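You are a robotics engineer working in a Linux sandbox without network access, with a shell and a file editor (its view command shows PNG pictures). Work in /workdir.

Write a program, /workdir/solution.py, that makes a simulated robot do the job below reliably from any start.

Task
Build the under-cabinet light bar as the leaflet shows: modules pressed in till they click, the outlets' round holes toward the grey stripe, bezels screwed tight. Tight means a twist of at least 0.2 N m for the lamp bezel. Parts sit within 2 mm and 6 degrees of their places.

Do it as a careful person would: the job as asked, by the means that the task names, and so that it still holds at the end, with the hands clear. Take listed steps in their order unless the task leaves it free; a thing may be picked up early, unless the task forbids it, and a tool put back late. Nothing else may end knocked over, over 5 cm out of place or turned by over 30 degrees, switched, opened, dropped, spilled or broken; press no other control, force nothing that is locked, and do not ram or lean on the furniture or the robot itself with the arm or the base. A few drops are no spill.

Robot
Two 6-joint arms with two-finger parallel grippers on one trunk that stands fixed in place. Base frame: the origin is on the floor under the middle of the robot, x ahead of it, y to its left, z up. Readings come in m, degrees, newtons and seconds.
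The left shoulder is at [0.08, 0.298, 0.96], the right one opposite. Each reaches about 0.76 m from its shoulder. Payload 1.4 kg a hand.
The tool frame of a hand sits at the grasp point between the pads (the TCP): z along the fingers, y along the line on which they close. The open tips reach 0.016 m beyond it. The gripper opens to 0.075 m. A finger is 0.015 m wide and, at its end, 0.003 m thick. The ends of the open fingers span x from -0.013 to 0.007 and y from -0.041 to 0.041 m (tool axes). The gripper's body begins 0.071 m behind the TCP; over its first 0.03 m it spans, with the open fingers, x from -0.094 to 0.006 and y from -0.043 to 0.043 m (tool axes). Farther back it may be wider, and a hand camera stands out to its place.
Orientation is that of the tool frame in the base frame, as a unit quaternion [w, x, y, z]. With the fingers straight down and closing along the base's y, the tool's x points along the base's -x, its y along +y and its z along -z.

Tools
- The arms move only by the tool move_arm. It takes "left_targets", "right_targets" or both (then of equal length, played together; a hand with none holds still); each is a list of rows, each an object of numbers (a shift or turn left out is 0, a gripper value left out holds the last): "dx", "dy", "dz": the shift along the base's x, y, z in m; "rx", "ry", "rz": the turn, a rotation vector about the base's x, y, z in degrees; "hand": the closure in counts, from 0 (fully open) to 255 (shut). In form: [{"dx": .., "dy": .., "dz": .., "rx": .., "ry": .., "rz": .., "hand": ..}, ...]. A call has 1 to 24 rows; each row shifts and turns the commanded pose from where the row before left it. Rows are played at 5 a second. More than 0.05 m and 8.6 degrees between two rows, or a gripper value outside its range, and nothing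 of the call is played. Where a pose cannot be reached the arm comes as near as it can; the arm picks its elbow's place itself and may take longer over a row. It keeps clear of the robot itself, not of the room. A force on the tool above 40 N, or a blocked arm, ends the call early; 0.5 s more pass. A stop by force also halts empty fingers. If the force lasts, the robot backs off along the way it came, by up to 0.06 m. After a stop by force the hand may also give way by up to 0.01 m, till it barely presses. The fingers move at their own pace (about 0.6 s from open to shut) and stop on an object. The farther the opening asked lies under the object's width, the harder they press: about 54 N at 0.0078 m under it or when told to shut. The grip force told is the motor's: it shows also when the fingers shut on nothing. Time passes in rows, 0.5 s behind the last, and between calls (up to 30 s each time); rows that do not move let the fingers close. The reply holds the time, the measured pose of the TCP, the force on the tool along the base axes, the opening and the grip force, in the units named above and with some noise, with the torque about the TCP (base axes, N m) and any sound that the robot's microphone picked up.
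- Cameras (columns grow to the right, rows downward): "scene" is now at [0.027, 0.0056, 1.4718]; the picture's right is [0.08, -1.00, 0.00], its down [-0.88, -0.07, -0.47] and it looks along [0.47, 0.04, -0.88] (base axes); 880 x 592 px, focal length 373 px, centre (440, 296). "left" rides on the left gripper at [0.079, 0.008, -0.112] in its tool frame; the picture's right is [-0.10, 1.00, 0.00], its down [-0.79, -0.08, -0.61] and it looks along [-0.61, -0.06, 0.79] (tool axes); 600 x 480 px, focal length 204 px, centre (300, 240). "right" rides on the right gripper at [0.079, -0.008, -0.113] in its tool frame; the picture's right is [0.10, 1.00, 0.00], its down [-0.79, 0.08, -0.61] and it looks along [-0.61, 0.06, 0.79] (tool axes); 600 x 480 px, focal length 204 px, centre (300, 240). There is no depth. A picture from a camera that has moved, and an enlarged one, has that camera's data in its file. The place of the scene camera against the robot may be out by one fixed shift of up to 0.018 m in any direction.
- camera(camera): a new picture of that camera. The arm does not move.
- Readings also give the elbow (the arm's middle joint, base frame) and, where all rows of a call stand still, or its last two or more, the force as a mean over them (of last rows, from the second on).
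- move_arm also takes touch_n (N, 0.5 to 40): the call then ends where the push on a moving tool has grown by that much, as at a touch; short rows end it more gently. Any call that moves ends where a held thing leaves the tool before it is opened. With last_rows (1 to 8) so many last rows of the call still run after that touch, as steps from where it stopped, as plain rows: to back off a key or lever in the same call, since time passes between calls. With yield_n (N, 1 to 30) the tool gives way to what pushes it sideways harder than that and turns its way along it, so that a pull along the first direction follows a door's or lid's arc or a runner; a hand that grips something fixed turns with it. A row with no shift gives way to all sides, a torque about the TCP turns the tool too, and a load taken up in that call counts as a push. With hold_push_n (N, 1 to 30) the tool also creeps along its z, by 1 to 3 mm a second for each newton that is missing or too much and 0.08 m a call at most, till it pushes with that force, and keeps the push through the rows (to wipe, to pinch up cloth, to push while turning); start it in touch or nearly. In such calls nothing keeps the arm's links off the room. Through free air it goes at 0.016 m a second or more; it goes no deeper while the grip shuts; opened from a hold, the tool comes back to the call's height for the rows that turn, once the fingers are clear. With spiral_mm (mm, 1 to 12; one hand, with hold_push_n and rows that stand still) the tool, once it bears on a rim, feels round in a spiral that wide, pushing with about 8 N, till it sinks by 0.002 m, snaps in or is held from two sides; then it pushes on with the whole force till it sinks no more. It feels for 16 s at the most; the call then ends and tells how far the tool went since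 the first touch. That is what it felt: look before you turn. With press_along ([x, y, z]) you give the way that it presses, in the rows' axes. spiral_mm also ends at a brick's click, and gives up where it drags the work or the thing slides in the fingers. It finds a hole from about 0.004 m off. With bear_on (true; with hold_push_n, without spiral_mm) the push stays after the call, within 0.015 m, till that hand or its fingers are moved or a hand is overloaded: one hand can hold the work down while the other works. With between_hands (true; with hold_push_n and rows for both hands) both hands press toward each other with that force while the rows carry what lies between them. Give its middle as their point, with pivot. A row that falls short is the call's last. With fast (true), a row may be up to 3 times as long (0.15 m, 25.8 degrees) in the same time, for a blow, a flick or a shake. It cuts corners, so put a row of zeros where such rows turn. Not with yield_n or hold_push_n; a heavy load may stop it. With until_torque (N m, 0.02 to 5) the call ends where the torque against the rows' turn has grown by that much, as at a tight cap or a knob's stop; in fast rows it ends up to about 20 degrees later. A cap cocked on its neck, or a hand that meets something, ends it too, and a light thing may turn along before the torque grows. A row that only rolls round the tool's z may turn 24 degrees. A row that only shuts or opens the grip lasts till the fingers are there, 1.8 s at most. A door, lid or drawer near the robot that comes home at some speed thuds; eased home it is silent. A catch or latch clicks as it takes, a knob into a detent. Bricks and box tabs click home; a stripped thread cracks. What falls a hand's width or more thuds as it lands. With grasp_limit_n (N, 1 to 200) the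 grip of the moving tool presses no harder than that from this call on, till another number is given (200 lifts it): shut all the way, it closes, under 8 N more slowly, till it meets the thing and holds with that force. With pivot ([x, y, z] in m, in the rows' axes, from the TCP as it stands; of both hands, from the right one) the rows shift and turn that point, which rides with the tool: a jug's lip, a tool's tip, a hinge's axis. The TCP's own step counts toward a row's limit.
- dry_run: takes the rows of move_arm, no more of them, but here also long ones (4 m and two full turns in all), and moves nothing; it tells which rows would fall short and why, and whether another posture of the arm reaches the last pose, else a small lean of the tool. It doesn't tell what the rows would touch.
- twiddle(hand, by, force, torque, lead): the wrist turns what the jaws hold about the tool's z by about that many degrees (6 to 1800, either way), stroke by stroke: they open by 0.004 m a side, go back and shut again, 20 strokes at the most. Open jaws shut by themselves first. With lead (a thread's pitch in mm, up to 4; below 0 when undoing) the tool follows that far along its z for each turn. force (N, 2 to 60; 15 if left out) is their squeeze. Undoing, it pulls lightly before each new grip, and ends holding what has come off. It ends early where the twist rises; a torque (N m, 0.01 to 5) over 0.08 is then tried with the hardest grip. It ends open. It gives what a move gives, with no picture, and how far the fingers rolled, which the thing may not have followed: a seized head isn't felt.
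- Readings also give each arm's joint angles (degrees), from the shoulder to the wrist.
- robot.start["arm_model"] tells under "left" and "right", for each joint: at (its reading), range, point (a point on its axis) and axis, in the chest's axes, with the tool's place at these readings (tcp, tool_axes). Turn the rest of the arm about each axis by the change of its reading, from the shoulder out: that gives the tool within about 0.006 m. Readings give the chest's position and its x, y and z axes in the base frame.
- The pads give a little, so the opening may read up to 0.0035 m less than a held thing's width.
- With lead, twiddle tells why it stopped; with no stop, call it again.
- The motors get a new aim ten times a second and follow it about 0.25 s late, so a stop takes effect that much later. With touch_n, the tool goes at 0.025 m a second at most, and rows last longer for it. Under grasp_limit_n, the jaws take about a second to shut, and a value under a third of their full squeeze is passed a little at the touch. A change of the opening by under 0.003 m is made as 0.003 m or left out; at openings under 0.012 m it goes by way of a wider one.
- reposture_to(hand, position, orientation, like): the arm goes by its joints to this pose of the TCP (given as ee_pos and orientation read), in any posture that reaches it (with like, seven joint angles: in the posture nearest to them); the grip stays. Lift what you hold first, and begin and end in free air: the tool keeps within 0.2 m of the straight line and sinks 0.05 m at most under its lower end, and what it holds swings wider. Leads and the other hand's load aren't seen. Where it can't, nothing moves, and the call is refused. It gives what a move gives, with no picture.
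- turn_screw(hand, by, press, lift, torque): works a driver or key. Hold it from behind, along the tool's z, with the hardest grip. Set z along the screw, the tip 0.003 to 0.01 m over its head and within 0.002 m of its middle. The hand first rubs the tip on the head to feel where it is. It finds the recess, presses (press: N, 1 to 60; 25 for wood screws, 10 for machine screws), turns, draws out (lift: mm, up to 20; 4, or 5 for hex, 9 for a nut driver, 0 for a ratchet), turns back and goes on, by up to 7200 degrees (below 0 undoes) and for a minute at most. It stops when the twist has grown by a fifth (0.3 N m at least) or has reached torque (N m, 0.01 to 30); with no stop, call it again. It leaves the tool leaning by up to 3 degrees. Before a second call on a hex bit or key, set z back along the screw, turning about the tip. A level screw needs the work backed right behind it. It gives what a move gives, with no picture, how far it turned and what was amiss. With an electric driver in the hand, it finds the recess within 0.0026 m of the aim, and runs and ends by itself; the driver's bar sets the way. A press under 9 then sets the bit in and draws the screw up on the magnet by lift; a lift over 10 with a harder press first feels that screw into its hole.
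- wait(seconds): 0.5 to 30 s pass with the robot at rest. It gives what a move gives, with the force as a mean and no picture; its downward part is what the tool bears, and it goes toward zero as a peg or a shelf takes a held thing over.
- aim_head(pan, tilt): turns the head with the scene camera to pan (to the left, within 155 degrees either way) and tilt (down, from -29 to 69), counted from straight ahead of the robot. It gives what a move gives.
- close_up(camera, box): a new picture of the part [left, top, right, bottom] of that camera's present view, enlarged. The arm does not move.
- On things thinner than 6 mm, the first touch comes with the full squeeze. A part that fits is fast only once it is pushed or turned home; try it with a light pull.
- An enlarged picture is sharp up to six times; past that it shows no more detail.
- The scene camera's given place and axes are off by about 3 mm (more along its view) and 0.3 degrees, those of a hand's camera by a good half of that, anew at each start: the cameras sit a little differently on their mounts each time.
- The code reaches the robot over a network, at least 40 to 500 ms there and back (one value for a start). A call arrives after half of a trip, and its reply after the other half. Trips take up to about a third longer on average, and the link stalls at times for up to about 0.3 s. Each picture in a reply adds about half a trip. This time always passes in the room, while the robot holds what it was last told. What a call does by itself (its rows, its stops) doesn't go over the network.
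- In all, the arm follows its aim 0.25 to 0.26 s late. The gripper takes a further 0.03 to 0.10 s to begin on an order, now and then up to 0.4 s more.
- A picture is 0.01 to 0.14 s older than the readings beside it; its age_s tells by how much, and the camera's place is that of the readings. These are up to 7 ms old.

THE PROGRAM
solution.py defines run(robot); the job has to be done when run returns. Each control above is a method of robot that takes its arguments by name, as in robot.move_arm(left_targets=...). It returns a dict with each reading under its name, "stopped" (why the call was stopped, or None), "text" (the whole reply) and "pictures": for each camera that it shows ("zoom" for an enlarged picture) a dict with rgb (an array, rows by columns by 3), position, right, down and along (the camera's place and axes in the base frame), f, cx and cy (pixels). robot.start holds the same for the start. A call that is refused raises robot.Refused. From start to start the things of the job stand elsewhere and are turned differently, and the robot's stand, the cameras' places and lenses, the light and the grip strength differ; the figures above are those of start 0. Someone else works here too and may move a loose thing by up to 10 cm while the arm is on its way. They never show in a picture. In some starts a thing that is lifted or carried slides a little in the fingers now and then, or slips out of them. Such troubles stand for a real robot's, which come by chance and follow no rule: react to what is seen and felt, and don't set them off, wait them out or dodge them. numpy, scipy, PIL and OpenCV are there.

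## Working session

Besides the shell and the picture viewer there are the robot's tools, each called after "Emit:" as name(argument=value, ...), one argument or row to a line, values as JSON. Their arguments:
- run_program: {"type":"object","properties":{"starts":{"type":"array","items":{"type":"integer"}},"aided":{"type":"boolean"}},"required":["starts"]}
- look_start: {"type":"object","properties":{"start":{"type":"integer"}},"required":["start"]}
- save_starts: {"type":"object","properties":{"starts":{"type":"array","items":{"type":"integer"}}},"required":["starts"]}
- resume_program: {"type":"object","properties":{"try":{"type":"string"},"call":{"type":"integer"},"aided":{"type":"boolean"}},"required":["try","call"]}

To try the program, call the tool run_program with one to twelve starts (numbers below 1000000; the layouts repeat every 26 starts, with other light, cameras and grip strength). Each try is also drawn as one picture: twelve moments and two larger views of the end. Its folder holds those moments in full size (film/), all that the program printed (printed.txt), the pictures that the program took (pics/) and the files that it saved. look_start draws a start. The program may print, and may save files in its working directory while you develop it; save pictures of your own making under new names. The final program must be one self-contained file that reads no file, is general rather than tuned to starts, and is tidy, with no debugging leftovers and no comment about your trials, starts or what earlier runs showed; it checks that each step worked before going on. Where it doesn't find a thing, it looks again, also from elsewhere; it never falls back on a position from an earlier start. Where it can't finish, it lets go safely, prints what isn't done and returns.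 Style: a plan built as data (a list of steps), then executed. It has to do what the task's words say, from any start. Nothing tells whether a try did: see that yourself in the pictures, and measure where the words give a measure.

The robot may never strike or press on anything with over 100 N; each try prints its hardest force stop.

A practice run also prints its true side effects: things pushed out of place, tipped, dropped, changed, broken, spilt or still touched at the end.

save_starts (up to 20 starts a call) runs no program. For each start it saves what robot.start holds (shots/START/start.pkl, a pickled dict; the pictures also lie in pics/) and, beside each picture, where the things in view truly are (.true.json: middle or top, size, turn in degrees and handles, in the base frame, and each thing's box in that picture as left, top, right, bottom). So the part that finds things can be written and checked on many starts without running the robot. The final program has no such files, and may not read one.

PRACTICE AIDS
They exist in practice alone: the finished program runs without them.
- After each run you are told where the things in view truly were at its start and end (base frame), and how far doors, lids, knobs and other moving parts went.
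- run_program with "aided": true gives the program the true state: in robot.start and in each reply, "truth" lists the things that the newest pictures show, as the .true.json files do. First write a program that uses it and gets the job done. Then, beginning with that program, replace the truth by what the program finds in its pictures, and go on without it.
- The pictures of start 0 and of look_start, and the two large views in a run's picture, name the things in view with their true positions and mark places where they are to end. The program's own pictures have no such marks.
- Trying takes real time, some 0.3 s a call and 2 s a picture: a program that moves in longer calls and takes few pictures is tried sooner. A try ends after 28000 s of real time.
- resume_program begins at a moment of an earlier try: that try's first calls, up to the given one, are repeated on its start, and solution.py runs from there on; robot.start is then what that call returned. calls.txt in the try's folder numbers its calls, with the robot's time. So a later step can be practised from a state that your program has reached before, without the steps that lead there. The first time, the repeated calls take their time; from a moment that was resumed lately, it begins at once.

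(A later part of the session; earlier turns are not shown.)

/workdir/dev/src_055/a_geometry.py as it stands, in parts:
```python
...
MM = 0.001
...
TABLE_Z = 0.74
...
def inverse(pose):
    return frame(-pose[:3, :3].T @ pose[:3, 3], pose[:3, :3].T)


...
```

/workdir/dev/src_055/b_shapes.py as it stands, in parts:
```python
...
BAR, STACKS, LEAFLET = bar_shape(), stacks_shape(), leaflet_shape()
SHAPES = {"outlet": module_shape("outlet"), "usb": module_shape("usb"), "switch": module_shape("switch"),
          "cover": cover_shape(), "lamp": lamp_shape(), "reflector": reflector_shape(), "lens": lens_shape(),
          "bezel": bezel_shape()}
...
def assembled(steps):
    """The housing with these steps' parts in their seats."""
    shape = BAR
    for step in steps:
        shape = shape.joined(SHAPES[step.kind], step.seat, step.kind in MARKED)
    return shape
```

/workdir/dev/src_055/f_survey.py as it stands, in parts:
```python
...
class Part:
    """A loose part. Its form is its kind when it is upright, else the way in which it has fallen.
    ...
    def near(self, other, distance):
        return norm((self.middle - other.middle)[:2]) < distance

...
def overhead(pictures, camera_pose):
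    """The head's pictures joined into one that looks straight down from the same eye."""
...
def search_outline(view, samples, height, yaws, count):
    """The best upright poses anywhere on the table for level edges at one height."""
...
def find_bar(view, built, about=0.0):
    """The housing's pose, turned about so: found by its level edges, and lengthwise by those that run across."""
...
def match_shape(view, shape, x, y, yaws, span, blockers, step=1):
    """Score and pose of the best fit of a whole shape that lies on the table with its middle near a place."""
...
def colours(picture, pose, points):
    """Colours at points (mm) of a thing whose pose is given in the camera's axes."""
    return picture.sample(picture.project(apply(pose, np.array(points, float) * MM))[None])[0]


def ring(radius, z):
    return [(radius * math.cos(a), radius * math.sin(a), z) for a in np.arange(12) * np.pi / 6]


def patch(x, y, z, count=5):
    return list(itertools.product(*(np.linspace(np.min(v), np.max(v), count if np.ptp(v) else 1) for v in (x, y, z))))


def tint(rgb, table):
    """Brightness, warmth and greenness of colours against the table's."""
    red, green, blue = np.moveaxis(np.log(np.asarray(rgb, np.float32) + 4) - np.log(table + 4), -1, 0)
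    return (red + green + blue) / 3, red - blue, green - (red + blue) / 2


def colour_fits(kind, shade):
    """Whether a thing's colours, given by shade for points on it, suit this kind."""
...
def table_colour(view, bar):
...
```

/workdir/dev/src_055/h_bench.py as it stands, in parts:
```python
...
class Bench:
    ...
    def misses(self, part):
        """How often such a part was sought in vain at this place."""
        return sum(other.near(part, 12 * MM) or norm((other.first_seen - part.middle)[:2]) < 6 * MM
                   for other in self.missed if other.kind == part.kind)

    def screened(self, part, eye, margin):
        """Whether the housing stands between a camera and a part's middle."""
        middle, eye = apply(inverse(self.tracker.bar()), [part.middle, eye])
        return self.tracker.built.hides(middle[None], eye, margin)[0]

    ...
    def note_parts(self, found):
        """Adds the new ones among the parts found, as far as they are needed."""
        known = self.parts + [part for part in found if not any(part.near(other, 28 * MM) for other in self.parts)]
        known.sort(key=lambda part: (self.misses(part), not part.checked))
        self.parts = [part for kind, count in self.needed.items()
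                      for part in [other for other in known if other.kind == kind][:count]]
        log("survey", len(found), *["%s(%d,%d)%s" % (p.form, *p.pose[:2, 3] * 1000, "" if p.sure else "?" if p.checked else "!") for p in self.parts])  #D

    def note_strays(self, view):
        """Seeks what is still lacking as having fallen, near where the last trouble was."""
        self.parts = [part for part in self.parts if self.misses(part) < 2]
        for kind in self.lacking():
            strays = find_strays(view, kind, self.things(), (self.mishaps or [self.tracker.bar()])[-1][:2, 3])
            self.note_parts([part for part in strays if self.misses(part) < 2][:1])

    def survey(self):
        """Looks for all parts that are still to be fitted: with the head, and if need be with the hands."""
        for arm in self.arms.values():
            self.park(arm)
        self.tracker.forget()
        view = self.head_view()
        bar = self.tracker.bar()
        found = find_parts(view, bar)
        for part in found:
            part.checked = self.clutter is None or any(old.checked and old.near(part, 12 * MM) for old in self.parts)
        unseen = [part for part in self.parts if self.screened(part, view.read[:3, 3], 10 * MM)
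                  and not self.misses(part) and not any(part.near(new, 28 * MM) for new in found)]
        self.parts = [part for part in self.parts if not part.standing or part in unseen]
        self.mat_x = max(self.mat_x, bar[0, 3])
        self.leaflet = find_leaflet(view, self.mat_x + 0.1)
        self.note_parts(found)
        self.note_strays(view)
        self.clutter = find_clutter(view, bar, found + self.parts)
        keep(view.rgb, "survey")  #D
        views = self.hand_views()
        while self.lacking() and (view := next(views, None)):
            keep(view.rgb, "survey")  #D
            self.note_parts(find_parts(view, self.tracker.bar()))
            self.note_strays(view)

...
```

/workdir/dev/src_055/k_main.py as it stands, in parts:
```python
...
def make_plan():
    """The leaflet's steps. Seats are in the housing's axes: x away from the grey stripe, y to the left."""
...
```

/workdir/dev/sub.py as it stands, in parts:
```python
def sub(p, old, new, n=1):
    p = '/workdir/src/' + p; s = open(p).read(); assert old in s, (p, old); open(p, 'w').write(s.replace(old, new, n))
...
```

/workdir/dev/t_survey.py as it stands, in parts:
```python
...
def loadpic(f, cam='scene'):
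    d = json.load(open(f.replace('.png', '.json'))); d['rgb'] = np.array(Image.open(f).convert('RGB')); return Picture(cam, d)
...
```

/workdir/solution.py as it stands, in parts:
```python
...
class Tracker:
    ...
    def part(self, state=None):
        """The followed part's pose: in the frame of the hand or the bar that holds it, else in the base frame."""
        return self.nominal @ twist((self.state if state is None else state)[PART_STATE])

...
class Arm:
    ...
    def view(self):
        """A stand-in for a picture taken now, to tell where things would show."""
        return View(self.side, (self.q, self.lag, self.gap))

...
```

```bash
cd /workdir; cat src/f_survey.py
```

```text
# ---------------------------------------------------------------- the table seen from the head

AREA_X, AREA_Y = (0.16, 0.86), (-0.60, 0.60)
MAP_SCALE, JOB_REACH = 1400, 0.52
OUTLINES = [("lens", 10.05, 180, ("lamp", "reflector", "lens")), ("bezel", 39, 180, ("bezel",)),
            ("outlet", 32.05, 7.5, ("outlet",)), ("cover", 29.9, 5, ("cover",))]
LEAST_MATCH = {"lamp": 0.55, "reflector": 0.38, "lens": 0.65, "bezel": 0.47, "outlet": 0.42, "cover": 0.45}
HALF_TURN = upright(0, 0, 0, 180)


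class Part:
    """A loose part. Its form is its kind when it is upright, else the way in which it has fallen.

    It is checked once that form is certain. An outlet's or a cover's yaw may be out by a half turn till it is sure.
    """

    def __init__(self, form, pose, facing=1.0, checked=False):
        self.kind = FALLS[form].kind if form in FALLS else form
        self.form, self.pose, self.checked, self.belief, self.set_downs = form, pose, checked, 0.0, 0
        self.first_seen, self.sighted = self.middle, False
        self.weigh(facing)

    @property
    def sure(self):
        return self.checked and self.belief > 0.3

    @property
    def standing(self):
        return self.form == self.kind and self.pose[2, 3] < TABLE_Z + 1.5 * MM and lean_of(self.pose) < 2

    @property
    def middle(self):
        return apply(self.pose, SHAPES[self.form].middle)

    def near(self, other, distance):
        return norm((self.middle - other.middle)[:2]) < distance

    def weigh(self, facing):
        """Adds what a picture tells of the way it faces. Tells whether the pose stays."""
        belief = self.belief + facing
        self.pose, self.belief = self.pose if belief >= 0 else self.pose @ HALF_TURN, min(abs(belief), 1.5)
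        return belief >= 0


def overhead(pictures, camera_pose):
    """The head's pictures joined into one that looks straight down from the same eye."""
    eye, axes = camera_pose[:3, 3], np.array([[0.0, -1, 0], [-1, 0, 0], [0, 0, -1]])
    f, centre = MAP_SCALE * (eye[2] - TABLE_Z), MAP_SCALE * np.array([AREA_Y[1] - eye[1], AREA_X[1] - eye[0]])
    size = tuple(int(MAP_SCALE * np.ptp(span)) for span in (AREA_Y, AREA_X))
    rgb = np.zeros((size[1], size[0], 3), np.uint8)

    def lens(focal, middle):
        return np.array([[focal, 0, middle[0] - 0.5], [0, focal, middle[1] - 0.5], [0, 0, 1]])

    for picture in pictures:
        warp = lens(picture.f, picture.centre) @ camera_pose[:3, :3].T @ axes @ np.linalg.inv(lens(f, centre))
        cv2.warpPerspective(picture.rgb, warp, size, rgb, cv2.INTER_LINEAR | cv2.WARP_INVERSE_MAP,
                            cv2.BORDER_TRANSPARENT)
    return Picture("map", {"rgb": rgb, "f": f, "cx": centre[0], "cy": centre[1], "position": eye,
                           "right": axes[:, 0], "down": axes[:, 1], "along": axes[:, 2]})


def search_outline(view, samples, height, yaws, count):
    """The best upright poses anywhere on the table for level edges at one height."""
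    field = cv2.resize(cv2.GaussianBlur(view.field(), (0, 0), 1.0), None, fx=0.5, fy=0.5,
                       interpolation=cv2.INTER_AREA)
    eye = view.read[:3, 3]
    scale = view.f / (eye[2] - height) / 2
    scores = []
    for yaw in yaws:
        points, tangents = ((samples[:, k:k + 3] @ turn(2, yaw).T)[:, 1::-1] * -1 for k in (0, 3))
        pixels = np.rint(points * scale).astype(int)
        half = abs(pixels).max(0)
        template = np.zeros((2 * half[1] + 1, 2 * half[0] + 1, 4), np.float32)
        code = edge_code(np.c_[tangents[:, 1], -tangents[:, 0]], samples[:, 9]) / len(samples)
        np.add.at(template, tuple((pixels + half).T[::-1]), code)
        padded = cv2.copyMakeBorder(field, half[1], half[1], half[0], half[0], cv2.BORDER_CONSTANT)
        scores.append(cv2.matchTemplate(padded, template, cv2.TM_CCORR))
    scores = np.array(scores)
    best = scores.max(0)
    found = []
    for row, column in peaks(best, count, 15):
        y, x = eye[1::-1] - (np.array([column, row]) + 0.5 - view.centre / 2) / scale
        found.append((best[row, column], x, y, yaws[scores[:, row, column].argmax()]))
    return found


def slide(view, edges, pose, span):
    """The pose moved along its y to where the edges (camera axes) suit the picture best."""
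    steps = np.arange(-span, span + 1)[:, None] * MM * pose[:3, 1]
    return shifted(pose, steps[shift_scores(view, edges, steps @ view.read[:3, :3]).argmax()])


def find_bar(view, built, about=0.0):
    """The housing's pose, turned about so: found by its level edges, and lengthwise by those that run across."""
    level = built.samples[(abs(built.samples[:, 2]) < 7 * MM) & (built.samples[:, 9] != 0)]
    yaw = search_outline(view, level, BAR_Z, about + np.arange(-60, 61, 3), 1)[0][3]
    _, x, y, yaw = search_outline(view, level, BAR_Z, yaw + np.arange(-2, 2.1), 1)[0]
    pose = upright(x, y, BAR_Z, yaw)
    seen = inverse(view.read) @ pose
    edges = visible_edges(view, built, seen)
    return slide(view, edges[abs(edges[:, 3:6] @ seen[:3, 1]) < 0.7], pose, 0 if built is BAR else 80)


def match_shape(view, shape, x, y, yaws, span, blockers, step=1):
    """Score and pose of the best fit of a whole shape that lies on the table with its middle near a place."""
    back, origin = inverse(view.read), frame(shape.middle * (-1, -1, 0))
    steps = np.arange(-span, span + 0.1, step) * MM
    shifts = np.array([(a, b, 0) for a in steps for b in steps])
    best = (0.0, None)
    for yaw in yaws:
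        pose = upright(x, y, TABLE_Z, yaw) @ origin
        edges = visible_edges(view, shape, back @ pose, blockers)
        if len(edges) > 40:
            scores = shift_scores(view, edges, shifts @ back[:3, :3].T)
            if scores.max() > best[0]:
                best = (float(scores.max()), shifted(pose, shifts[scores.argmax()]))
    return best


def match_forms(view, kind, x, y, span, blockers):
    """Score and best fit for each way in which such a part can lie near a place."""
    for form in [kind] + [name for name, fall in FALLS.items() if fall.kind == kind]:
        shape = WHOLE.get(form, SHAPES[form])
        even = kind in ROUND and abs(shape.rest[2, 2]) > 0.99
        _, pose = match_shape(view, shape, x, y, [180] if even else np.arange(0, 360, 7.5), span, blockers, 1.5)
        if pose is not None:
            yaws = [180] if even else yaw_of(pose) + np.arange(-6, 7, 2)
            score, pose = match_shape(view, shape, *apply(pose, shape.middle)[:2], yaws, 2, blockers, 0.5)
        if pose is not None:
            yield score, Part(form, pose, 0)


def colours(picture, pose, points):
    """Colours at points (mm) of a thing whose pose is given in the camera's axes."""
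    return picture.sample(picture.project(apply(pose, np.array(points, float) * MM))[None])[0]


def ring(radius, z):
    return [(radius * math.cos(a), radius * math.sin(a), z) for a in np.arange(12) * np.pi / 6]


def patch(x, y, z, count=5):
    return list(itertools.product(*(np.linspace(np.min(v), np.max(v), count if np.ptp(v) else 1) for v in (x, y, z))))


def tint(rgb, table):
    """Brightness, warmth and greenness of colours against the table's."""
    red, green, blue = np.moveaxis(np.log(np.asarray(rgb, np.float32) + 4) - np.log(table + 4), -1, 0)
    return (red + green + blue) / 3, red - blue, green - (red + blue) / 2


def colour_fits(kind, shade):
    """Whether a thing's colours, given by shade for points on it, suit this kind."""
    def grey(points, darkest):
        light, warmth, green = np.median(shade(points), 1)
        return light > darkest and warmth < -0.2 and abs(green) < 0.12

    if kind == "bezel":
        return np.median(shade(ring(8, 39))[0]) < np.median(shade(ring(21, 39))[0]) - 0.6
    if kind == "cover":
        return grey(patch((-35, 35), (-3, 3), 30), -0.8)
    if kind == "outlet":
        return grey(patch((-17, 17), (-12, 12), 32, 2) + patch(0, (-14, 14), 32, 2), -1.2)
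    z = 18 if kind == "lamp" else 12
    light, _, green = shade(patch((-9, 9), (-9, 9), z, 9))
    yellow = np.percentile(green, 92) - np.percentile(green, 10) > 0.1 and np.median(light) > 0
    even = np.ptp(np.percentile(np.r_[light, shade(ring(14, 11))[0]], (8, 92))) < 0.25 and np.median(light) > 0.1
    if kind == "lamp":
        return yellow and grey(ring(15, 15.6), -0.2)
    if kind == "lens":
        return even and not yellow and grey(ring(14, 11), 0.1)
    return not even and not yellow and np.median(shade(ring(17.8, 10.9))[1]) < -0.1


def module_kind(shade, eye):
    """Which module it is; eye is the camera's place in the module's axes."""
    if np.median(shade(patch((-9, 9), (-6, 6), 35))[2]) < -0.12:
        return "switch"
    if abs(eye[0]) > abs(eye[1]):
        side = patch(math.copysign(21, eye[0]), (-12, 12), 26.5)
    else:
        side = patch((-15, 15), math.copysign(17.5, eye[1]), 26.5)
    light = np.median(shade(side)[0]) + np.median(shade(patch((-17, 17), (-12, 12), 32, 2))[0])
    return "outlet" if light > 0.48 else "usb"


def slot_sense(picture, pose, eye):
    """Which way a cover faces, by whether the slot's two edges show on its near side."""
    bands = [np.log(colours(picture, pose, patch(x, math.copysign(7.75, eye[1]), (3, 19))) + 6)
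             for x in ((-17.5, -15.5), (-10, -8), (8, 10), (15.5, 17.5))]
    contrast = min(np.percentile(abs(a - b).max(1), 65) for a, b in (bands[:2], bands[2:]))
    slot = np.clip((contrast - 0.15) * 10, -1, 1) * np.clip(abs(eye[1]) * 6 - 0.8, 0, 1)
    return -np.sign(eye[1]) * slot * (1 if slot > 0 else np.clip(abs(unit(eye[:2])[1]) * 4 - 2.2, 0, 1))


def seam_sense(picture, pose, eye):
    """Which way a cover faces, by the seam on its near end: that lies toward its closed side."""
    across = np.linspace(-3.5, 3.5, 29)
    face = colours(picture, pose, [(math.copysign(40, eye[0]), y, z) for z in range(6, 21) for y in across])
    profile = np.log(face.mean(1) + 6).reshape(-1, len(across)).mean(0)
    ridge = abs(2 * profile[3:-3] - profile[:-6] - profile[6:])
    behind, ahead = ridge[:8].max(), ridge[-8:].max()
    return 3 * (ahead - behind) / (ahead + behind + 0.08) * np.clip(abs(eye[0]) * 5 - 1, 0, 1)


def facing(kind, picture, pose):
    """Above 0 if an outlet's hole or a cover's slot is where its shape has it, below 0 if opposite."""
    if kind == "outlet":
        ahead, behind = (np.sort(colours(picture, pose, patch((6.5 * s, 10 * s), (-1.5, 1.5), 32)).mean(1))[12]
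                         for s in (1, -1))
        return float((behind - ahead) / (max(ahead, behind) + 5))
    if kind == "cover":
        eye = unit(inverse(pose)[:3, 3] - (0, 0, 15 * MM))
        return float(slot_sense(picture, pose, eye) + (seam_sense(picture, pose, eye) if picture.hand else 0))
    return 1.0


def yaw_by_stripe(view, bar):
    """The housing's yaw at which its x points away from the grey stripe."""
    yaw = wrap(yaw_of(bar), 180)
    seen = inverse(view.read) @ upright(*bar[:3, 3], yaw)
    side = [np.median(colours(view, seen, patch(-40, (-200, 200), z, 40))) for z in range(-22, -7)]
    return yaw if min(side) < 0.8 * np.median(side) else yaw + 180


def table_colour(view, bar):
    seen = inverse(view.read) @ frame(bar[:3, 3])
    for depth in (-60, 250):
        found = colours(view, seen, patch((-300, depth), (-BAR_END, BAR_END), -33, 20))
        if found.any(1).mean() > 0.5:
            break
    return np.median(found[found.any(1)], 0)


def find_parts(view, bar):
    """Every upright part on the table, the clearest first."""
    back, table = inverse(view.read), table_colour(view, bar)
    blockers = [(BAR, back @ bar, 1 * MM)]
    found = []
    for outline, height, step, kinds in OUTLINES:
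        samples = SHAPES[outline].samples
        top = samples[(abs(samples[:, 2] - height * MM) < 0.2 * MM) & (samples[:, 5] == 0)]
        places = search_outline(view, top, TABLE_Z + height * MM, np.arange(0, 180, step), 30)
        places = [place for place in places if abs(place[2] - bar[1, 3]) < JOB_REACH]
        for (score, x, y, yaw), kind in itertools.product(places, kinds):
            if score < 0.3 or (abs(apply(inverse(bar), (x, y, 0))[:2]) < (45 * MM, (BAR_END + 16) * MM)).all():
                continue
            yaws = [0] if kind in ROUND else yaw + step * np.array([-0.35, 0, 0.35])
            score, pose = match_shape(view, SHAPES[kind], x, y, yaws, 5 if kind == "lamp" else 3, blockers)

            def shade(points):
                return np.array(tint(colours(view, back @ pose, points), table))

            if score > LEAST_MATCH[kind] and colour_fits(kind, shade):
                name = module_kind(shade, inverse(back @ pose)[:3, 3]) if kind == "outlet" else kind
                if name == "usb" and abs(facing("outlet", view, back @ pose)) > 0.5:
                    name = "outlet"
                found.append((score, Part(name, pose, facing(name, view, back @ pose))))
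    parts = []
    for _, part in sorted(found, key=lambda entry: -entry[0]):
        if not any(part.near(other, 33 * MM) for other in parts):
            parts.append(part)
    return parts


def blank(image, view, shape, pose, border):
    """Wipes a thing's outline, and so many pixels round it, off an image that matches the view."""
    outline = cv2.convexHull(view.project(apply(inverse(view.read) @ pose, shape.corners)).astype(np.int32))
    cv2.fillConvexPoly(image, outline, 0)
    cv2.polylines(image, [outline], True, 0, 2 * border)


def find_strays(view, kind, things, expected):
    """Parts of a kind, lying in any way, that would account for edges off the known things; the likeliest first."""
    free = np.ones(view.rgb.shape[:2], np.float32)
    for shape, pose in things:
        blank(free, view, shape, pose, 14 if np.ptp(shape.corners) > 0.2 else 4)
    view, eye, found = view.masked(free), view.read[:3, 3], []
    busy = cv2.GaussianBlur((view.field()[..., :2] ** 2).sum(2), (0, 0), 20)
    blockers = [(shape, inverse(view.read) @ pose, 1 * MM) for shape, pose in things[:1]]
    pixels = np.indices(busy.shape) - view.centre[::-1, None, None]
    x, y = eye[:2, None, None] - pixels * (eye[2] - TABLE_Z - 12 * MM) / view.f
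    nearness = 1 / (1 + ((x - expected[0]) ** 2 + (y - expected[1]) ** 2) / 0.4 ** 2)
    for spot in map(tuple, peaks(busy * nearness ** 3, 5, 31)):
        options = list(match_forms(view, kind, x[spot], y[spot], 15, blockers))
        log("  stray?", "%d %d busy %.3f" % (x[spot] * 1000, y[spot] * 1000, busy[spot]), *["%s %.2f" % (p.form[len(kind):], s) for s, p in options])  #D
        score, part = max(options, key=lambda option: option[0], default=(0, None))
        found.append((score * nearness[spot], part))
    return [part for score, part in sorted(found, key=lambda option: -option[0]) if score > 0.3]


def find_clutter(view, bar, parts):
    """Heights of the coloured things that lie on the table, over the overhead picture's pixels."""
    coloured = abs(tint(cv2.GaussianBlur(view.image, (0, 0), 2), table_colour(view, bar))[2]) > 0.1
    coloured[:, ndimage.binary_dilation(coloured.mean(0) > 0.5, iterations=8)] = False
    coloured = cv2.morphologyEx(coloured.astype(np.uint8), cv2.MORPH_OPEN, np.ones((5, 5), np.uint8))
    for part in parts:
        blank(coloured, view, SHAPES[part.form], part.pose, 12)
    return coloured * np.float32(0.016)


def find_leaflet(view, behind):
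    """The pose of the leaflet's foot: the nearest long straight edge behind this x."""
    level = LEAFLET.samples[:, 2] == 0
    lines = [line for line in search_outline(view, LEAFLET.samples[level], TABLE_Z, np.arange(-6, 6.1, 0.5), 60)
             if line[1] > behind]
    _, x, y, yaw = min((line for line in lines if line[0] > 0.75 * lines[0][0]), key=lambda line: line[1],
                       default=(0, AREA_X[1], 0, 0))
    foot, sides = upright(x, y, TABLE_Z, yaw), LEAFLET.samples[~level]
    seen = inverse(view.read) @ foot
    edges = np.c_[apply(seen, sides[:, :3]), sides[:, 3:6] @ seen[:3, :3].T, sides[:, [9, 11]]]
    return slide(view, edges, foot, 200)
```

```bash
cd /workdir; cat /tmp/lf.py; sed -n '/def choose/,/def sweep/p' src/i_handler.py; sed -n '/def inspect/,/def home_in/p' src/i_handler.py;  sed -n '/def take/,/def choose/p' src/i_handler.py
```

```text
exec(open('/workdir/dev/t_survey.py').read())
np.set_printoptions(precision=1, suppress=True)
names=sorted(glob.glob('/workdir/runs/057_start733/pics/*.png'), key=lambda f:int(f.split('/')[-1].split('_')[0]))
scenes=[k for k,f in enumerate(names) if f.endswith('_scene.png') and k+6<len(names) and all('zoom' in g for g in names[k+1:k+7])]
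plan=make_plan()
for j,k in enumerate(scenes[:8]+scenes[-1:]):
    pics=[loadpic(f) for f in names[k:k+7]]; n=12 if int(names[k].split('/')[-1].split('_')[0])>700 else 0
    v=overhead(pics,pics[0].read); built=assembled(plan[:n]) if n else BAR
    bar=find_bar(v,built)
    print(names[k].split('/')[-1], 'bar',bar[:2,3]*1000, [(p.kind,*(p.pose[:2,3]*1000).round().astype(int).tolist()) for p in find_parts(v,bar) if p.kind=='lens' or n])
    cv2.imwrite('/tmp/v%d.png'%j, v.rgb[:,:,::-1])
    def choose(self, step):
        """The part that suits a step best, and the grasp for it."""
        bar, options = self.tracker.bar(), []
        for part in self.parts:
            if part.kind == step.kind:
                room = self.room(part)
                onward = onward_costs(room, step, part.form, bar)
                grasp = choose_grasp(room, part.form, part.pose, onward, part.set_downs)
                options.append((grasp.cost - 6 * part.pose[1, 3], part, grasp))
        if not options:
            raise Trouble(f"no {step.kind} was found")
        _, part, grasp = min(options, key=lambda option: option[0])
        log("choose", part.form, rel(part.pose)[[0, 1, 5]], grasp.side, np.array([grasp.cost, grasp.opening * 1000, *grasp[3:]]))  #D
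        return part, grasp

    def any_grasp(self, part, *without, built=None):
        return choose_grasp(self.room(part, *without, built=built), part.form, part.pose, dict.fromkeys(SIDES, 0))

    def obstacle(self, part, workable):
        """A neighbour to move away first, and its grasp, so that a part becomes workable without some of them."""
        near = [other for other in self.parts if other is not part and other.near(part, 0.12)]
        for others in itertools.chain(*(itertools.combinations(near, count) for count in (1, 2, 3))):
            other = min(others, key=self.any_grasp)
            if (grasp := self.any_grasp(other)).cost < NOWHERE and workable(*others):
                log("obstacle", other.form, rel(other.pose)[[0, 1, 5]], grasp)  #D
                return other, grasp
        return None

    def make_way(self, part):
        """Moves a neighbour away that keeps the hands from a part."""
        obstacle = self.obstacle(part, lambda *others: self.any_grasp(part, *others).cost < NOWHERE)
        if not obstacle:
            raise Trouble(f"the {part.kind} is out of reach")
        self.bring_near(*obstacle)

    def go_for(self, part, grasp):
        """Does what comes next to get a part into a hand. Returns the arm once it holds the part."""
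        if not part.sure:
            return self.inspect(part)
        if grasp.cost >= NOWHERE:
            return self.make_way(part)
        return self.take(part, grasp)

    def bring_near(self, part, grasp):
        """Does what comes next to move a part before the housing."""
        if arm := self.go_for(part, grasp):
            self.put_by(arm)

    def hemmed_in(self):
        """The parts that could later be reached only close over loosely stacked ones, with grasps for now."""
        for part in self.parts:
            if part.pose[0, 3] > self.tracker.bar()[0, 3] and part.form in (*LOOSE, "bezel"):
                now, later = self.any_grasp(part), self.any_grasp(part, built=STACKS)
                if now.cost >= NOWHERE or later.cost > now.cost + 2.5:
                    log("gather", part.kind, rel(part.pose)[:2], now.cost, later.cost)  #D
                    yield part, now

    def gather(self):
        """Brings the hemmed-in parts before the housing."""
        for _ in range(12):
            part, grasp = next(self.hemmed_in(), (None, None))
            if part is None:
                return
            self.bring_near(part, grasp)

    def fetch(self, step):
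        """Gets a part into a hand as a step or errand needs it. Returns the arm and the part's best like turn."""
        if easiest_of(onward_costs(self.room(*self.parts), step, step.kind, self.tracker.bar())) >= NOWHERE:
            raise Trouble(f"the place for the {step.kind} is out of reach")
        for _ in range(16):
            part, grasp = self.choose(step)
            arm = self.go_for(part, grasp)
            if arm is None:
                continue
            if part.form in FALLS:
                self.put_by(arm, step)
                continue
            room, bar, folds = self.room(), self.tracker.bar(), SYMMETRY[step.kind]
            turns = np.array([upright(0, 0, 0, 360 * k / folds) for k in range(folds)])
            costs = step.costs(room, arm.side, bar, turns @ inverse(self.tracker.part()))
            allowed = detour_cost(step.kind, onward_costs(room, step, step.kind, bar), part.set_downs)
            allowed += (grasp.tilt / 30) ** 2 + 1
            log("  mount cost %.1f of %.1f" % (costs.min(), allowed), "held", rel(inverse(grasp_pose(step.kind, grasp.heading - skew_of(step.kind, grasp.heading), grasp.tilt)) @ inverse(self.tracker.part())))  #D
            deep = apply(inverse(self.tracker.part()), TIP)[2] < LOWEST_PINCH.get(step.kind, 0) * MM
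            if costs.min() < allowed and is_square(step.kind, grasp) and not deep:
                return arm, turns[costs.argmin()]
            self.put_by(arm, step)
            part.set_downs += 1
        raise Trouble(f"no good hold on the {step.kind} was found")

    def hardship(self, part, *without):
        """How hard it will be to take a part, by its pose, once the covers and modules are in."""
        built = assembled([step for step in self.plan if step.kind not in ROUND])
        return functools.partial(hardship_of, self.room(part, *without, built=built), part.form)

    def plan_sweep(self, part, *without):
        """The errand of drawing a part nearer, if a hand can do that."""
        bar = self.tracker.bar()
        sweep = Sweep(self.room(part, *without), bar, part, self.hardship(part, *without))
        log("far", part.kind, rel(part.pose)[:2], sweep.hardship(part.pose), len(without), [len(w) for w in sweep.ways.values()])  #D
        return sweep if easiest_of(onward_costs(sweep.room, sweep, sweep.kind, bar)) < 25 else None

    def sweep(self, arm, sweep):
    def inspect(self, part):
        """Looks at a part from close by till it is clear how it lies and which way it faces.

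        If that stays in doubt, the likeliest way is taken; taking it up and fitting it then put that to the test.
        """
        axis = part.pose[:3, 1] if part.form == "cover" else None
        for side, pose in itertools.islice(self.viewpoints(part.pose, axis), 5):
            arm = self.call_up(side)
            arm.spread(OPEN)
            self.travel(arm, pose)
            if not part.checked:
                self.examine(arm, part)
            self.watch(part)
            self.sight(arm, part)
            if part.sure:
                return
        log("  GUESSED", part.form)  #D
        part.checked, part.belief = True, 0.6

    def home_in(self, arm, part):
    def take(self, part, grasp):
        """Takes up a part. Returns the arm, or nothing if the part turned out to lie otherwise."""
        arm, tracker, form = self.call_up(grasp.side), self.tracker, part.form
        hold = grasp_pose(form, grasp.heading, grasp.tilt, grasp.bank, grasp.short)
        away = turn(2, grasp.heading) @ turn(0, grasp.bank)[:, 2]
        top = height_of(form) - PINCH_HEIGHT[form] * MM
        square = is_square(form, grasp)

        def tool(up):
            return tracker.part() @ shifted(hold, up * away)

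        self.watch(part)
        arm.spread(grasp.opening)
        self.travel(arm, tool(top + 22 * MM))
        if not self.home_in(arm, part) or self.room().reach(arm.side, tool(0)[None])[1] < 3:
            return None
        self.settle(arm, tool(top + 6 * MM), (4, 2.5, 5))
        arm.go(tool(0), 5 * MM)
        self.look(arm, 3)
        self.settle(arm, tool(0), (1.8 if grasp.tilt > 44 else 3, 3.5, 3.5 if form in FALLS else 1.7))
        if not square:
            arm.shut(6)
        arm.shut(GRIP.get(part.kind, FULL_GRIP))
        log("  shut", "%.1f" % (arm.gap * 1000))  #D
        if not -4.5 * MM < arm.gap - width_of(form, grasp.heading) < 2 * MM:
            part.checked = False
            raise Trouble(f"the fingers didn't get hold of the {part.kind}")
        spread = (1.5, 1.5, 1.5, 1.5, 1.5, 1.5) if square else (6, 4, 4, 4, 8, 4)
        tracker.follow(SHAPES[form], squeezed(form, inverse(arm.pose()) @ tracker.part()), spread, arm.side)
        self.parts.remove(part)
        self.held, self.held_gap = part, arm.gap
        arm.rise(25 * MM)
        self.check_hold(arm, 4 if square else 12)
        return arm

    def settle(self, arm, pose, within):
        """Comes down on a pose till the tool is so near (mm): along the heading, the closing line and upward."""
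        axes = np.array([np.cross(pose[:3, 1], (0, 0, 1)), pose[:3, 1], (0, 0, 1)])
        for tries in range(7):
            miss = axes @ (arm.pose() - pose)[:3, 3] / MM
            log("  settle", miss)  #D
            if (abs(miss) < np.array(within) * (1 + 0.2 * max(0, tries - 1))).all():
                return
            if miss[2] < -0.7 * within[2]:
                arm.go(raised(pose, 8 * MM), 6 * MM, rest=1)
            arm.go(pose, 6 * MM)
        raise Trouble(f"the {arm.side} hand doesn't come to rest where it should")

    def find_held(self, arm, span=4):
        """Finds how the part lies in the fingers now, and tells whether that worked."""
        if self.look(arm, span)[1] >= 0.55:
            return True
        self.tracker.loosen(PART_STATE, (5, 5, 5, 6, 6, 6))
        return self.look(arm, 14, rolls=(-10, 0, 10))[1] >= FOUND

    def check_hold(self, arm, span=4):
        if arm.gap < self.held_gap - 5 * MM or not self.find_held(arm, span):
            raise Trouble(f"the {self.held.kind} isn't in the fingers as it should be")

    def tool_for(self, pose):
        """The tool's pose that gives the held part this one."""
        return pose @ inverse(self.tracker.part())

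    def probe(self, arm, built):
        """A twin of the tracker, to look past the held part at another one."""
        tracker, probe = self.tracker, self.tracker.twin()
        probe.built = built.joined(tracker.shape, inverse(tracker.bar()) @ arm.pose() @ tracker.part())
        return probe

    def release(self, arm, by=9 * MM):
        """Lets go; the tracker goes on following the part."""
        tracker = self.tracker
        arm.relax()
        pose = arm.pose() @ tracker.part()
        arm.spread(min(OPEN, arm.gap + by))
        tracker.follow(tracker.shape, pose, (1.5, 1.5, 1.5, 2, 2, 2))
        self.held = None

    def set_down(self, arm, place):
        part, tracker = self.held, self.tracker
        self.travel(arm, self.tool_for(raised(place, 16 * MM)))
        tracker.loosen(PART_STATE, np.ones(6))
        self.find_held(arm)
        arm.go(self.tool_for(raised(place, 3 * MM)), 4 * MM, rest=1)
        arm.bear([(self.tool_for(place), force * DOWN) for force in (1, 2, 3)], tracker.part()[:3, 3], rest=2)
        self.release(arm, OPENING[part.form] * MM - arm.gap)
        pose = tracker.part()
        log("  set down", rel(inverse(place) @ pose))  #D
        part.checked &= lean_of(place) < 5
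        if lean_of(place) > 45 and part.form in FALLS:
            then = FALLS[part.form].then
            part.form, pose = then, pose @ SHAPES[part.form].rest @ inverse(SHAPES[then].rest)
        part.pose = upright(*pose[:2, 3], TABLE_Z, yaw_of(pose))
        self.parts.append(part)
        arm.rise(TABLE_Z + height_of(part.form) + 31 * MM - arm.pose()[2, 3])

    def put_by(self, arm, step=None):
        """Sets the held part down where it can be taken up well; a fallen one turned, if this hold allows it."""
        step = step or next(other for other in [self.step, *reversed(self.plan)] if other.kind == self.held.kind)
        room, bar, form, held = self.room(), self.tracker.bar(), self.held.form, self.tracker.part()
        if form in FALLS:
            costs, places = turn_costs(room, arm.side, form, bar, inverse(held)[None])
            log("  turn cost %.1f" % costs.min(initial=NOWHERE))  #D
            if costs.min(initial=NOWHERE) < NOWHERE:
                return self.set_down(arm, places[costs.argmin()])
        onward = onward_costs(room, step, form, bar)
        for lean in (0, 6, 12, 20):
            cost, place = choose_spot(room, bar, arm.side, form, held, onward, lean)
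            if lean: log("  LEAN", lean, cost)  #D
            if cost < NOWHERE:
                return self.set_down(arm, place)
        log("  ANY SPOT")  #D
        return self.set_down(arm, any_spot(room, bar, arm.side, form, held))

    def choose(self, step):
```

```bash
cd /workdir; cat src/k_main.py; grep -n "" runs/057_start733/printed.txt | tail -40
```

```text
# ---------------------------------------------------------------- the job

MOST_TROUBLES = 14


class Builder(Fitter):
    """Carries out the plan's steps, and picks up again after whatever goes wrong."""

    def __init__(self, robot, plan):
        super().__init__(robot, plan)
        self.done, self.placed = set(), {}
        self.troubles, self.doubts = collections.Counter(), collections.Counter()
        self.informed, self.setbacks = False, (Trouble, ValueError, robot.Refused)

    def open_steps(self):
        return [step for step in self.plan if step.name not in self.done]

    def done_steps(self, but=None):
        return [step for step in self.plan if step.name in self.done and step is not but]

    def take_stock(self):
        self.tracker.built = assembled(self.done_steps())
        self.needed = collections.Counter(step.kind for step in self.open_steps() if step.name not in self.placed)

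    def build(self):
        while steps := self.open_steps():
            try:
                if not self.informed:
                    self.regain()
                self.carry_out(steps[0])
                ckpt(self, len(self.done))  #D
            except self.setbacks as trouble:
                print(f"{steps[0].name}: {trouble}")
                self.informed = False
                self.mishaps.append(self.arm.pose())
                self.troubles[steps[0].name] += 1
                if isinstance(trouble, Astray):
                    self.give_up_seat()
                ckpt(self, "t%d" % sum(self.troubles.values()))  #D
                if self.troubles[steps[0].name] >= MOST_TROUBLES:
                    return

    def carry_out(self, step):
        log("=====", step.name)  #D
        self.step = step
        if step.name in self.placed:
            self.return_to(step)
        else:
            for arm in self.arms.values():
                arm.clicks = 0
            if step.kind in ("lamp", "reflector") and self.troubles[step.name] < MOST_TROUBLES / 2:
                self.gather()
            if step.kind == "cover":
                self.draw_in()
            arm, like = self.fetch(step)
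            seat = step.seat @ like
            if step.base:
                self.check_base(arm, seat, step.base)
            step.place(self, arm, step.kind, seat)
            self.placed[step.name] = seat
        step.secure(self, self.arm, step.kind, self.placed[step.name])
        del self.placed[step.name]
        self.done.add(step.name)
        self.tracker.forget()
        self.take_stock()
        print(f"{step.name}: done")

    def check_base(self, arm, seat, base):
        """Takes up the step beneath again, if its part doesn't seem to lie as it was left."""
        if self.doubts[base.name] < 2 and not self.still_lies(arm, seat, base, self.done_steps(but=base)):
            self.doubts[base.name] += 1
            self.done.remove(base.name)
            self.placed[base.name] = base.seat
            raise Trouble(f"the {base.name} needs another look")

    def return_to(self, step):
        """Makes sure that a part that was left in its seat is still there."""
        seat, inside = self.placed[step.name], ENTRIES[step.kind].inside
        side, pose = next(self.viewpoints(self.tracker.bar() @ seat), (None, None))
        if pose is None:
            raise Trouble(f"the {step.kind}'s seat can't be looked at")
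        arm = self.call_up(side)
        arm.spread(OPEN)
        self.travel(arm, pose)
        play = (2, 2, inside / 2 + 1, 4, 4, 2)
        if step.kind in ("cover", *LOOSE) or self.clicks:
            return
        if not self.inspect_seat(arm, step.kind, seat, play, inside + 0.5, inside / 3):
            raise Astray(f"the {step.kind} lies askew")

    def give_up_seat(self):
        """The part is to be taken up again from where it lies; if no hand can do so, it gets another look."""
        if self.tracker.holder == "bar":
            part = Part(self.step.kind, self.tracker.bar() @ self.tracker.part(), checked=True)
            if self.any_grasp(part).cost >= NOWHERE:
                return
            self.parts.append(part)
        del self.placed[self.step.name]

    def free_hand(self):
        """Lets go of whatever is held where it can't fall, and lifts the hand clear."""
        arm, step = self.arm, self.step
        arm.note(self.robot.wait(seconds=1))
        if self.held and arm.gap < self.held_gap - 5 * MM:
            log("LOST", self.held.kind, rel(arm.pose() @ self.tracker.part()))  #D
            if self.held.kind == step.kind and norm(self.offset(arm, step.seat)[:2, 3]) < 25 * MM:
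                self.placed[step.name] = step.seat
            self.held = None
            self.tracker.forget()
        if self.held and self.held.kind == step.kind and self.entered(arm, step.kind, step.seat, 1.5):
            self.placed[step.name] = step.seat
            self.release(arm)
        elif self.held:
            self.put_by(arm)
        else:
            arm.spread(min(OPEN, arm.gap + 8 * MM))
        if arm.pose()[2, 3] < BAR_Z + 0.07:
            arm.rise(30 * MM)

    def regain(self):
        """Frees the hands and finds out anew where everything is."""
        self.free_hand()
        self.take_stock()
        if not self.calibrated:
            self.calibrate()
        self.survey()
        self.informed = True
        if not self.done and not self.troubles: ckpt(self, 0)  #D

    def withdraw(self):
        """Leaves both hands empty and clear of the work."""
        for _ in range(3):
            try:
                self.free_hand()
                if self.calibrated:
                    self.park(self.arm)
                return
            except self.setbacks as trouble:
                print(f"withdrawing: {trouble}")


def make_plan():
    """The leaflet's steps. Seats are in the housing's axes: x away from the grey stripe, y to the left."""
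    def seat(y, z, yaw=0):
        return upright(0, y * MM, z * MM, yaw)

    cover, click = (Fitter.slide_on, Fitter.push_flush), (Fitter.press_in, Fitter.click_home)
    plan = [Step("left end cover", "cover", seat(222.75, -30), *cover),
            Step("right end cover", "cover", seat(-222.75, -30, 180), *cover)]
    modules = [("first outlet", "outlet"), ("second outlet", "outlet"), ("USB module", "usb"), ("switch", "switch")]
    plan += [Step(name, kind, seat(y, -21.2, 180), *click) for (name, kind), y in zip(modules, POCKETS)]
    for kind, z, *how in (("lamp", 0, *click), ("reflector", 16.5, Fitter.lay_in, Fitter.check_lying),
                          ("lens", 23, Fitter.lay_on, Fitter.check_lying),
                          ("bezel", 0, Fitter.put_over, Fitter.screw_tight)):
        bases = plan[-3:] if plan[-1].kind in LOOSE else [None] * 3
        plan += [Step(f"{where} {kind}", kind, seat(y, z), *how, base)
                 for where, y, base in zip(("left", "middle", "right"), SOCKETS, bases)]
    return plan


def run(robot):
    builder = Builder(robot, make_plan())
    builder.build()
    builder.withdraw()
    left = [step.name for step in builder.open_steps()]
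    print(f"Not done: {', '.join(left)}." if left else "The light bar is built.")
1:left end cover: the cover isn't where it was
2:left end cover: the right arm didn't get where it was sent
3:left end cover: done
4:right end cover: done
5:first outlet: done
6:second outlet: done
7:USB module: done
8:switch: done
9:left lamp: done
10:middle lamp: done
11:right lamp: done
12:left reflector: done
13:middle reflector: done
14:right reflector: done
15:left lens: the lens isn't where it was
16:left lens: the fingers didn't get hold of the lens
17:left lens: the lens isn't where it was
18:left lens: the fingers didn't get hold of the lens
19:left lens: the lens isn't where it was
20:left lens: the lens isn't where it was
21:left lens: the lens isn't where it was
22:left lens: the lens isn't where it was
23:left lens: the lens isn't where it was
24:left lens: the lens isn't where it was
25:left lens: the fingers didn't get hold of the lens
26:left lens: the fingers didn't get hold of the lens
27:left lens: the fingers didn't get hold of the lens
28:left lens: the fingers didn't get hold of the lens
29:Not done: left lens, middle lens, right lens, left bezel, middle bezel, right bezel.
```

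```bash
cd /workdir; cat > /tmp/lf2.py <<'E'
exec(open('/workdir/dev/t_survey.py').read())
np.set_printoptions(precision=2, suppress=True)
names=sorted(glob.glob('/workdir/runs/057_start733/pics/*.png'), key=lambda f:int(f.split('/')[-1].split('_')[0]))
scenes=[k for k,f in enumerate(names) if f.endswith('_scene.png') and k+6<len(names) and all('zoom' in g for g in names[k+1:k+7])]
plan=make_plan()
for j,k in list(enumerate(scenes))[1:6]:
    pics=[loadpic(f) for f in names[k:k+7]]; n=12 if int(names[k].split('/')[-1].split('_')[0])>700 else 0
    v=overhead(pics,pics[0].read); built=assembled(plan[:n]) if n else BAR
    bar=find_bar(v,built)
    back, table = inverse(v.read), table_colour(v, bar)
    blockers = [(BAR, back @ bar, 1 * MM)]
    samples = SHAPES['lens'].samples
    top = samples[(abs(samples[:, 2] - 10.05 * MM) < 0.2 * MM) & (samples[:, 5] == 0)]
    places = search_outline(v, top, TABLE_Z + 10.05 * MM, np.arange(0, 180, 180), 30)
    print(names[k].split('/')[-1], 'bar', bar[:2,3], [(round(s,2),round(x*1000),round(y*1000)) for s,x,y,_ in places if x>0.7 and y<-0.3])
    score, pose = match_shape(v, SHAPES['lens'], .740, -.341, [0], 8, blockers)
    shade=lambda points: np.array(tint(colours(v, back @ pose, points), table))
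    light,_,green = shade(patch((-9, 9), (-9, 9), 12, 9))
    print('  score',score,pose[:2,3],colour_fits('lens',shade),'green',np.percentile(green, 92) - np.percentile(green, 10),'even',np.ptp(np.percentile(np.r_[light, shade(ring(14, 11))[0]], (8, 92))),'light',np.median(light),np.median(shade(ring(14,11)),1))
    if j==3: cv2.imwrite('/tmp/vv.png', cv2.resize(v.rgb[40:340,1150:1550,::-1],None,fx=2,fy=2))
E
time python /tmp/lf2.py; sed -n '/def sight/,/def inspect/p' src/i_handler.py; sed -n '/def sweep/,$p' src/i_handler.py; sed -n '/def home_in/,/def take/p' src/i_handler.py
```

```text
050_scene.png bar [ 0.53 -0.08] [(np.float32(0.83), 771, -353), (np.float32(0.47), 758, -347)]
  score 0.11854918549569625 [ 0.75 -0.34] False green 0.07097718 even 2.6843709206581114 light -0.51233166 [-0.   -0.2  -0.01]
120_scene.png bar [ 0.53 -0.08] [(np.float32(0.65), 742, -336)]
  score 0.6280570111409283 [ 0.74 -0.34] True green 0.004865026 even 0.1459781575202942 light 0.8376169 [ 0.83 -0.64  0.02]
756_scene.png bar [ 0.53 -0.08] [(np.float32(0.65), 742, -336)]
  score 0.6274853838683083 [ 0.74 -0.34] True green 0.0037699696 even 0.14550308704376225 light 0.81877756 [ 0.81 -0.65  0.02]
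785_scene.png bar [ 0.53 -0.08] [(np.float32(0.65), 742, -336)]
  score 0.6266137029706105 [ 0.74 -0.34] True green 0.0045423973 even 0.14469946622848506 light 0.82053566 [ 0.81 -0.64  0.02]
803_scene.png bar [ 0.53 -0.08] [(np.float32(0.65), 742, -336)]
  score 0.6282101849798379 [ 0.74 -0.34] True green 0.004640769 even 0.1467408871650695 light 0.823308 [ 0.81 -0.65  0.02]
    def sight(self, arm, part):
        """Finds a loose part exactly. Tells whether it lies as was thought."""
        rolls = (0,) if part.form in ROUND else (-6, -3, 0, 3, 6)
        picture, share, _ = self.look(arm, 14, wide=True, rolls=rolls)
        if share < FOUND:
            self.missed.append(part)
            if part.standing:
                part.checked = False
            else:
                self.parts.remove(part)
            raise Trouble(f"the {part.kind} isn't where it was")
        pose = self.tracker.part()
        sense = facing(part.form, picture, self.tracker.seen(picture, "part"))
        log("  sighted", part.form, rel(inverse(part.pose) @ pose), "facing %.2f" % sense)  #D
        moved, part.pose, part.sighted = norm(pose[:3, 3] - part.pose[:3, 3]), pose, True
        return part.weigh(sense) and part.sure and moved < 10 * MM

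    def watch(self, part):
        unrest = (0.1, 0, 0) if part.standing else (1, 1.5, 1.5) if part.form in FALLS else (3, 4, 4)
        self.tracker.follow(SHAPES[part.form], part.pose, (6, 6, *unrest, 0 if part.form in ROUND else 5))

    def examine(self, arm, part):
        """Tries all the ways in which a part can lie. It is checked once that bears out what was thought."""
        tracker = self.tracker
        tracker.forget()
        tracker.fit([arm.picture()], "bar", 8, least=0.7)
        picture = arm.picture(apply(inverse(tracker.camera(arm.view())), part.middle), 0.07)
        stash(self, part, picture)  #D
        form, pose = likeliest_form(tracker, picture, part)
        part.checked, part.belief = form == part.form, 0.0
        part.form, part.pose = form, upright(*pose[:2, 3], TABLE_Z, yaw_of(pose))

    def inspect(self, part):
    def sweep(self, arm, sweep):
        """Lowers the held cover behind a far part, and draws that nearer."""
        tracker, part = self.tracker, sweep.part
        _, start, shift = sweep.ways[arm.side][sweep.way_costs(arm.side, inverse(tracker.part())[None]).argmin()]
        log("  sweep", rel(start), shift * 1000)  #D
        self.travel(arm, self.tool_for(raised(start, 25 * MM)))
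        tracker.loosen(PART_STATE, np.ones(6))
        self.check_hold(arm)
        probe = self.probe(arm, tracker.built)
        probe.follow(SHAPES[part.form], part.pose, (6, 6, 0.1, 0, 0, 0))
        picture = arm.picture(apply(probe.seen(arm.view(), "part"), (0, 0, 0)), 0.05)
        share = probe.fit([picture], "part", 14, least=FOUND)
        shown(probe, [picture], share, 0, False)  #D
        if share < FOUND:
            raise Trouble(f"the far {part.kind} isn't where it was")
        start = shifted(start, (probe.part() - part.pose)[:3, 3] * (1, 1, 0))
        log("  swept from", (probe.part() - part.pose)[:3, 3] * 1000)  #D
        arm.go(self.tool_for(start), 5 * MM)
        self.settle(arm, self.tool_for(start), (3, 3, 2))
        for _ in range(2):
            arm.go(self.tool_for(shifted(start, shift)), 3 * MM)
        log("  swept to", rel(inverse(shifted(start, shift)) @ arm.pose() @ tracker.part()), arm.reply[arm.side + "_ft_force"])  #D
        part.pose, part.sighted = shifted(part.pose, shift - SWEEP_GAP * unit(shift)), False
        arm.rise(30 * MM)
        self.check_hold(arm, 12)

    def draw_in(self):
        """Uses a cover, before it is fitted, to draw in the round parts that lie too far out."""
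        while self.errands_left:
            behind = [part for part in self.parts if part.pose[0, 3] > self.tracker.bar()[0, 3] and part.form in ROUND]
            far = {part: cost for part in behind if (cost := self.hardship(part)(part.pose)) > 10}
            obstacles = (self.obstacle(part, functools.partial(self.plan_sweep, part))
                         for part, cost in far.items() if cost >= NOWHERE)
            errand = next(filter(None, itertools.chain(map(self.plan_sweep, far), obstacles)), None)
            if errand is None:
                return
            self.errands_left -= 1
            if isinstance(errand, Sweep):
                arm, _ = self.fetch(errand)
                self.sweep(arm, errand)
                self.put_by(arm)
                self.survey()
            else:
                self.bring_near(*errand)
    def home_in(self, arm, part):
        """The last look before a grasp. A part that the housing hides from here is first sighted from elsewhere."""
        if not self.screened(part, self.tracker.camera(arm.view())[:3, 3], 0):
            return self.sight(arm, part)
        log("  SCREENED", part.form, part.sighted)  #D
        if not part.sighted:
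            self.inspect(part)
            return False
        return self.look(arm, 6, wide=True)[2] >= HOUSING_FOUND or self.sight(arm, part)

    def take(self, part, grasp):
real	0m18.433s
user	0m16.907s
sys	0m0.639s
```

```bash
cd /workdir; cat > /tmp/ed.py <<'E'
exec(open('/workdir/dev/sub.py').read())
sub('f_survey.py', '"lens": 0.65, "bezel"', '"lens": 0.55, "bezel"')
sub('h_bench.py', '''        unseen = [part for part in self.parts if self.screened(part, view.read[:3, 3], 10 * MM)
                  and not self.misses(part) and not any(part.near(new, 28 * MM) for new in found)]
        self.parts = [part for part in self.parts if not part.standing or part in unseen]
''', '''        unseen = [part for part in self.parts
                  if part.standing and not self.misses(part) and not any(part.near(new, 28 * MM) for new in found)]
        hidden = [part for part in unseen if self.screened(part, view.read[:3, 3], 10 * MM)]
        self.parts = [part for part in self.parts if not part.standing or part in hidden]
''')
sub('h_bench.py', '''        self.note_parts(found)
        self.note_strays(view)
        self.clutter''', '''        self.note_parts(found + [Part(part.form, part.pose, 0) for part in unseen if part not in hidden])
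        self.note_strays(view)
        self.clutter''')
E
python /tmp/ed.py && python dev/build.py; awk 'length>120' solution.py; python -c "import solution"; diff dev/solution_055.py solution.py
```

```text
2853 lines
1103c1103
< LEAST_MATCH = {"lamp": 0.55, "reflector": 0.38, "lens": 0.65, "bezel": 0.47, "outlet": 0.42, "cover": 0.45}
---
> LEAST_MATCH = {"lamp": 0.55, "reflector": 0.38, "lens": 0.55, "bezel": 0.47, "outlet": 0.42, "cover": 0.45}
1902,1904c1902,1905
<         unseen = [part for part in self.parts if self.screened(part, view.read[:3, 3], 10 * MM)
<                   and not self.misses(part) and not any(part.near(new, 28 * MM) for new in found)]
<         self.parts = [part for part in self.parts if not part.standing or part in unseen]
---
>         unseen = [part for part in self.parts
>                   if part.standing and not self.misses(part) and not any(part.near(new, 28 * MM) for new in found)]
>         hidden = [part for part in unseen if self.screened(part, view.read[:3, 3], 10 * MM)]
>         self.parts = [part for part in self.parts if not part.standing or part in hidden]
1907c1908
<         self.note_parts(found)
---
>         self.note_parts(found + [Part(part.form, part.pose, 0) for part in unseen if part not in hidden])
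```

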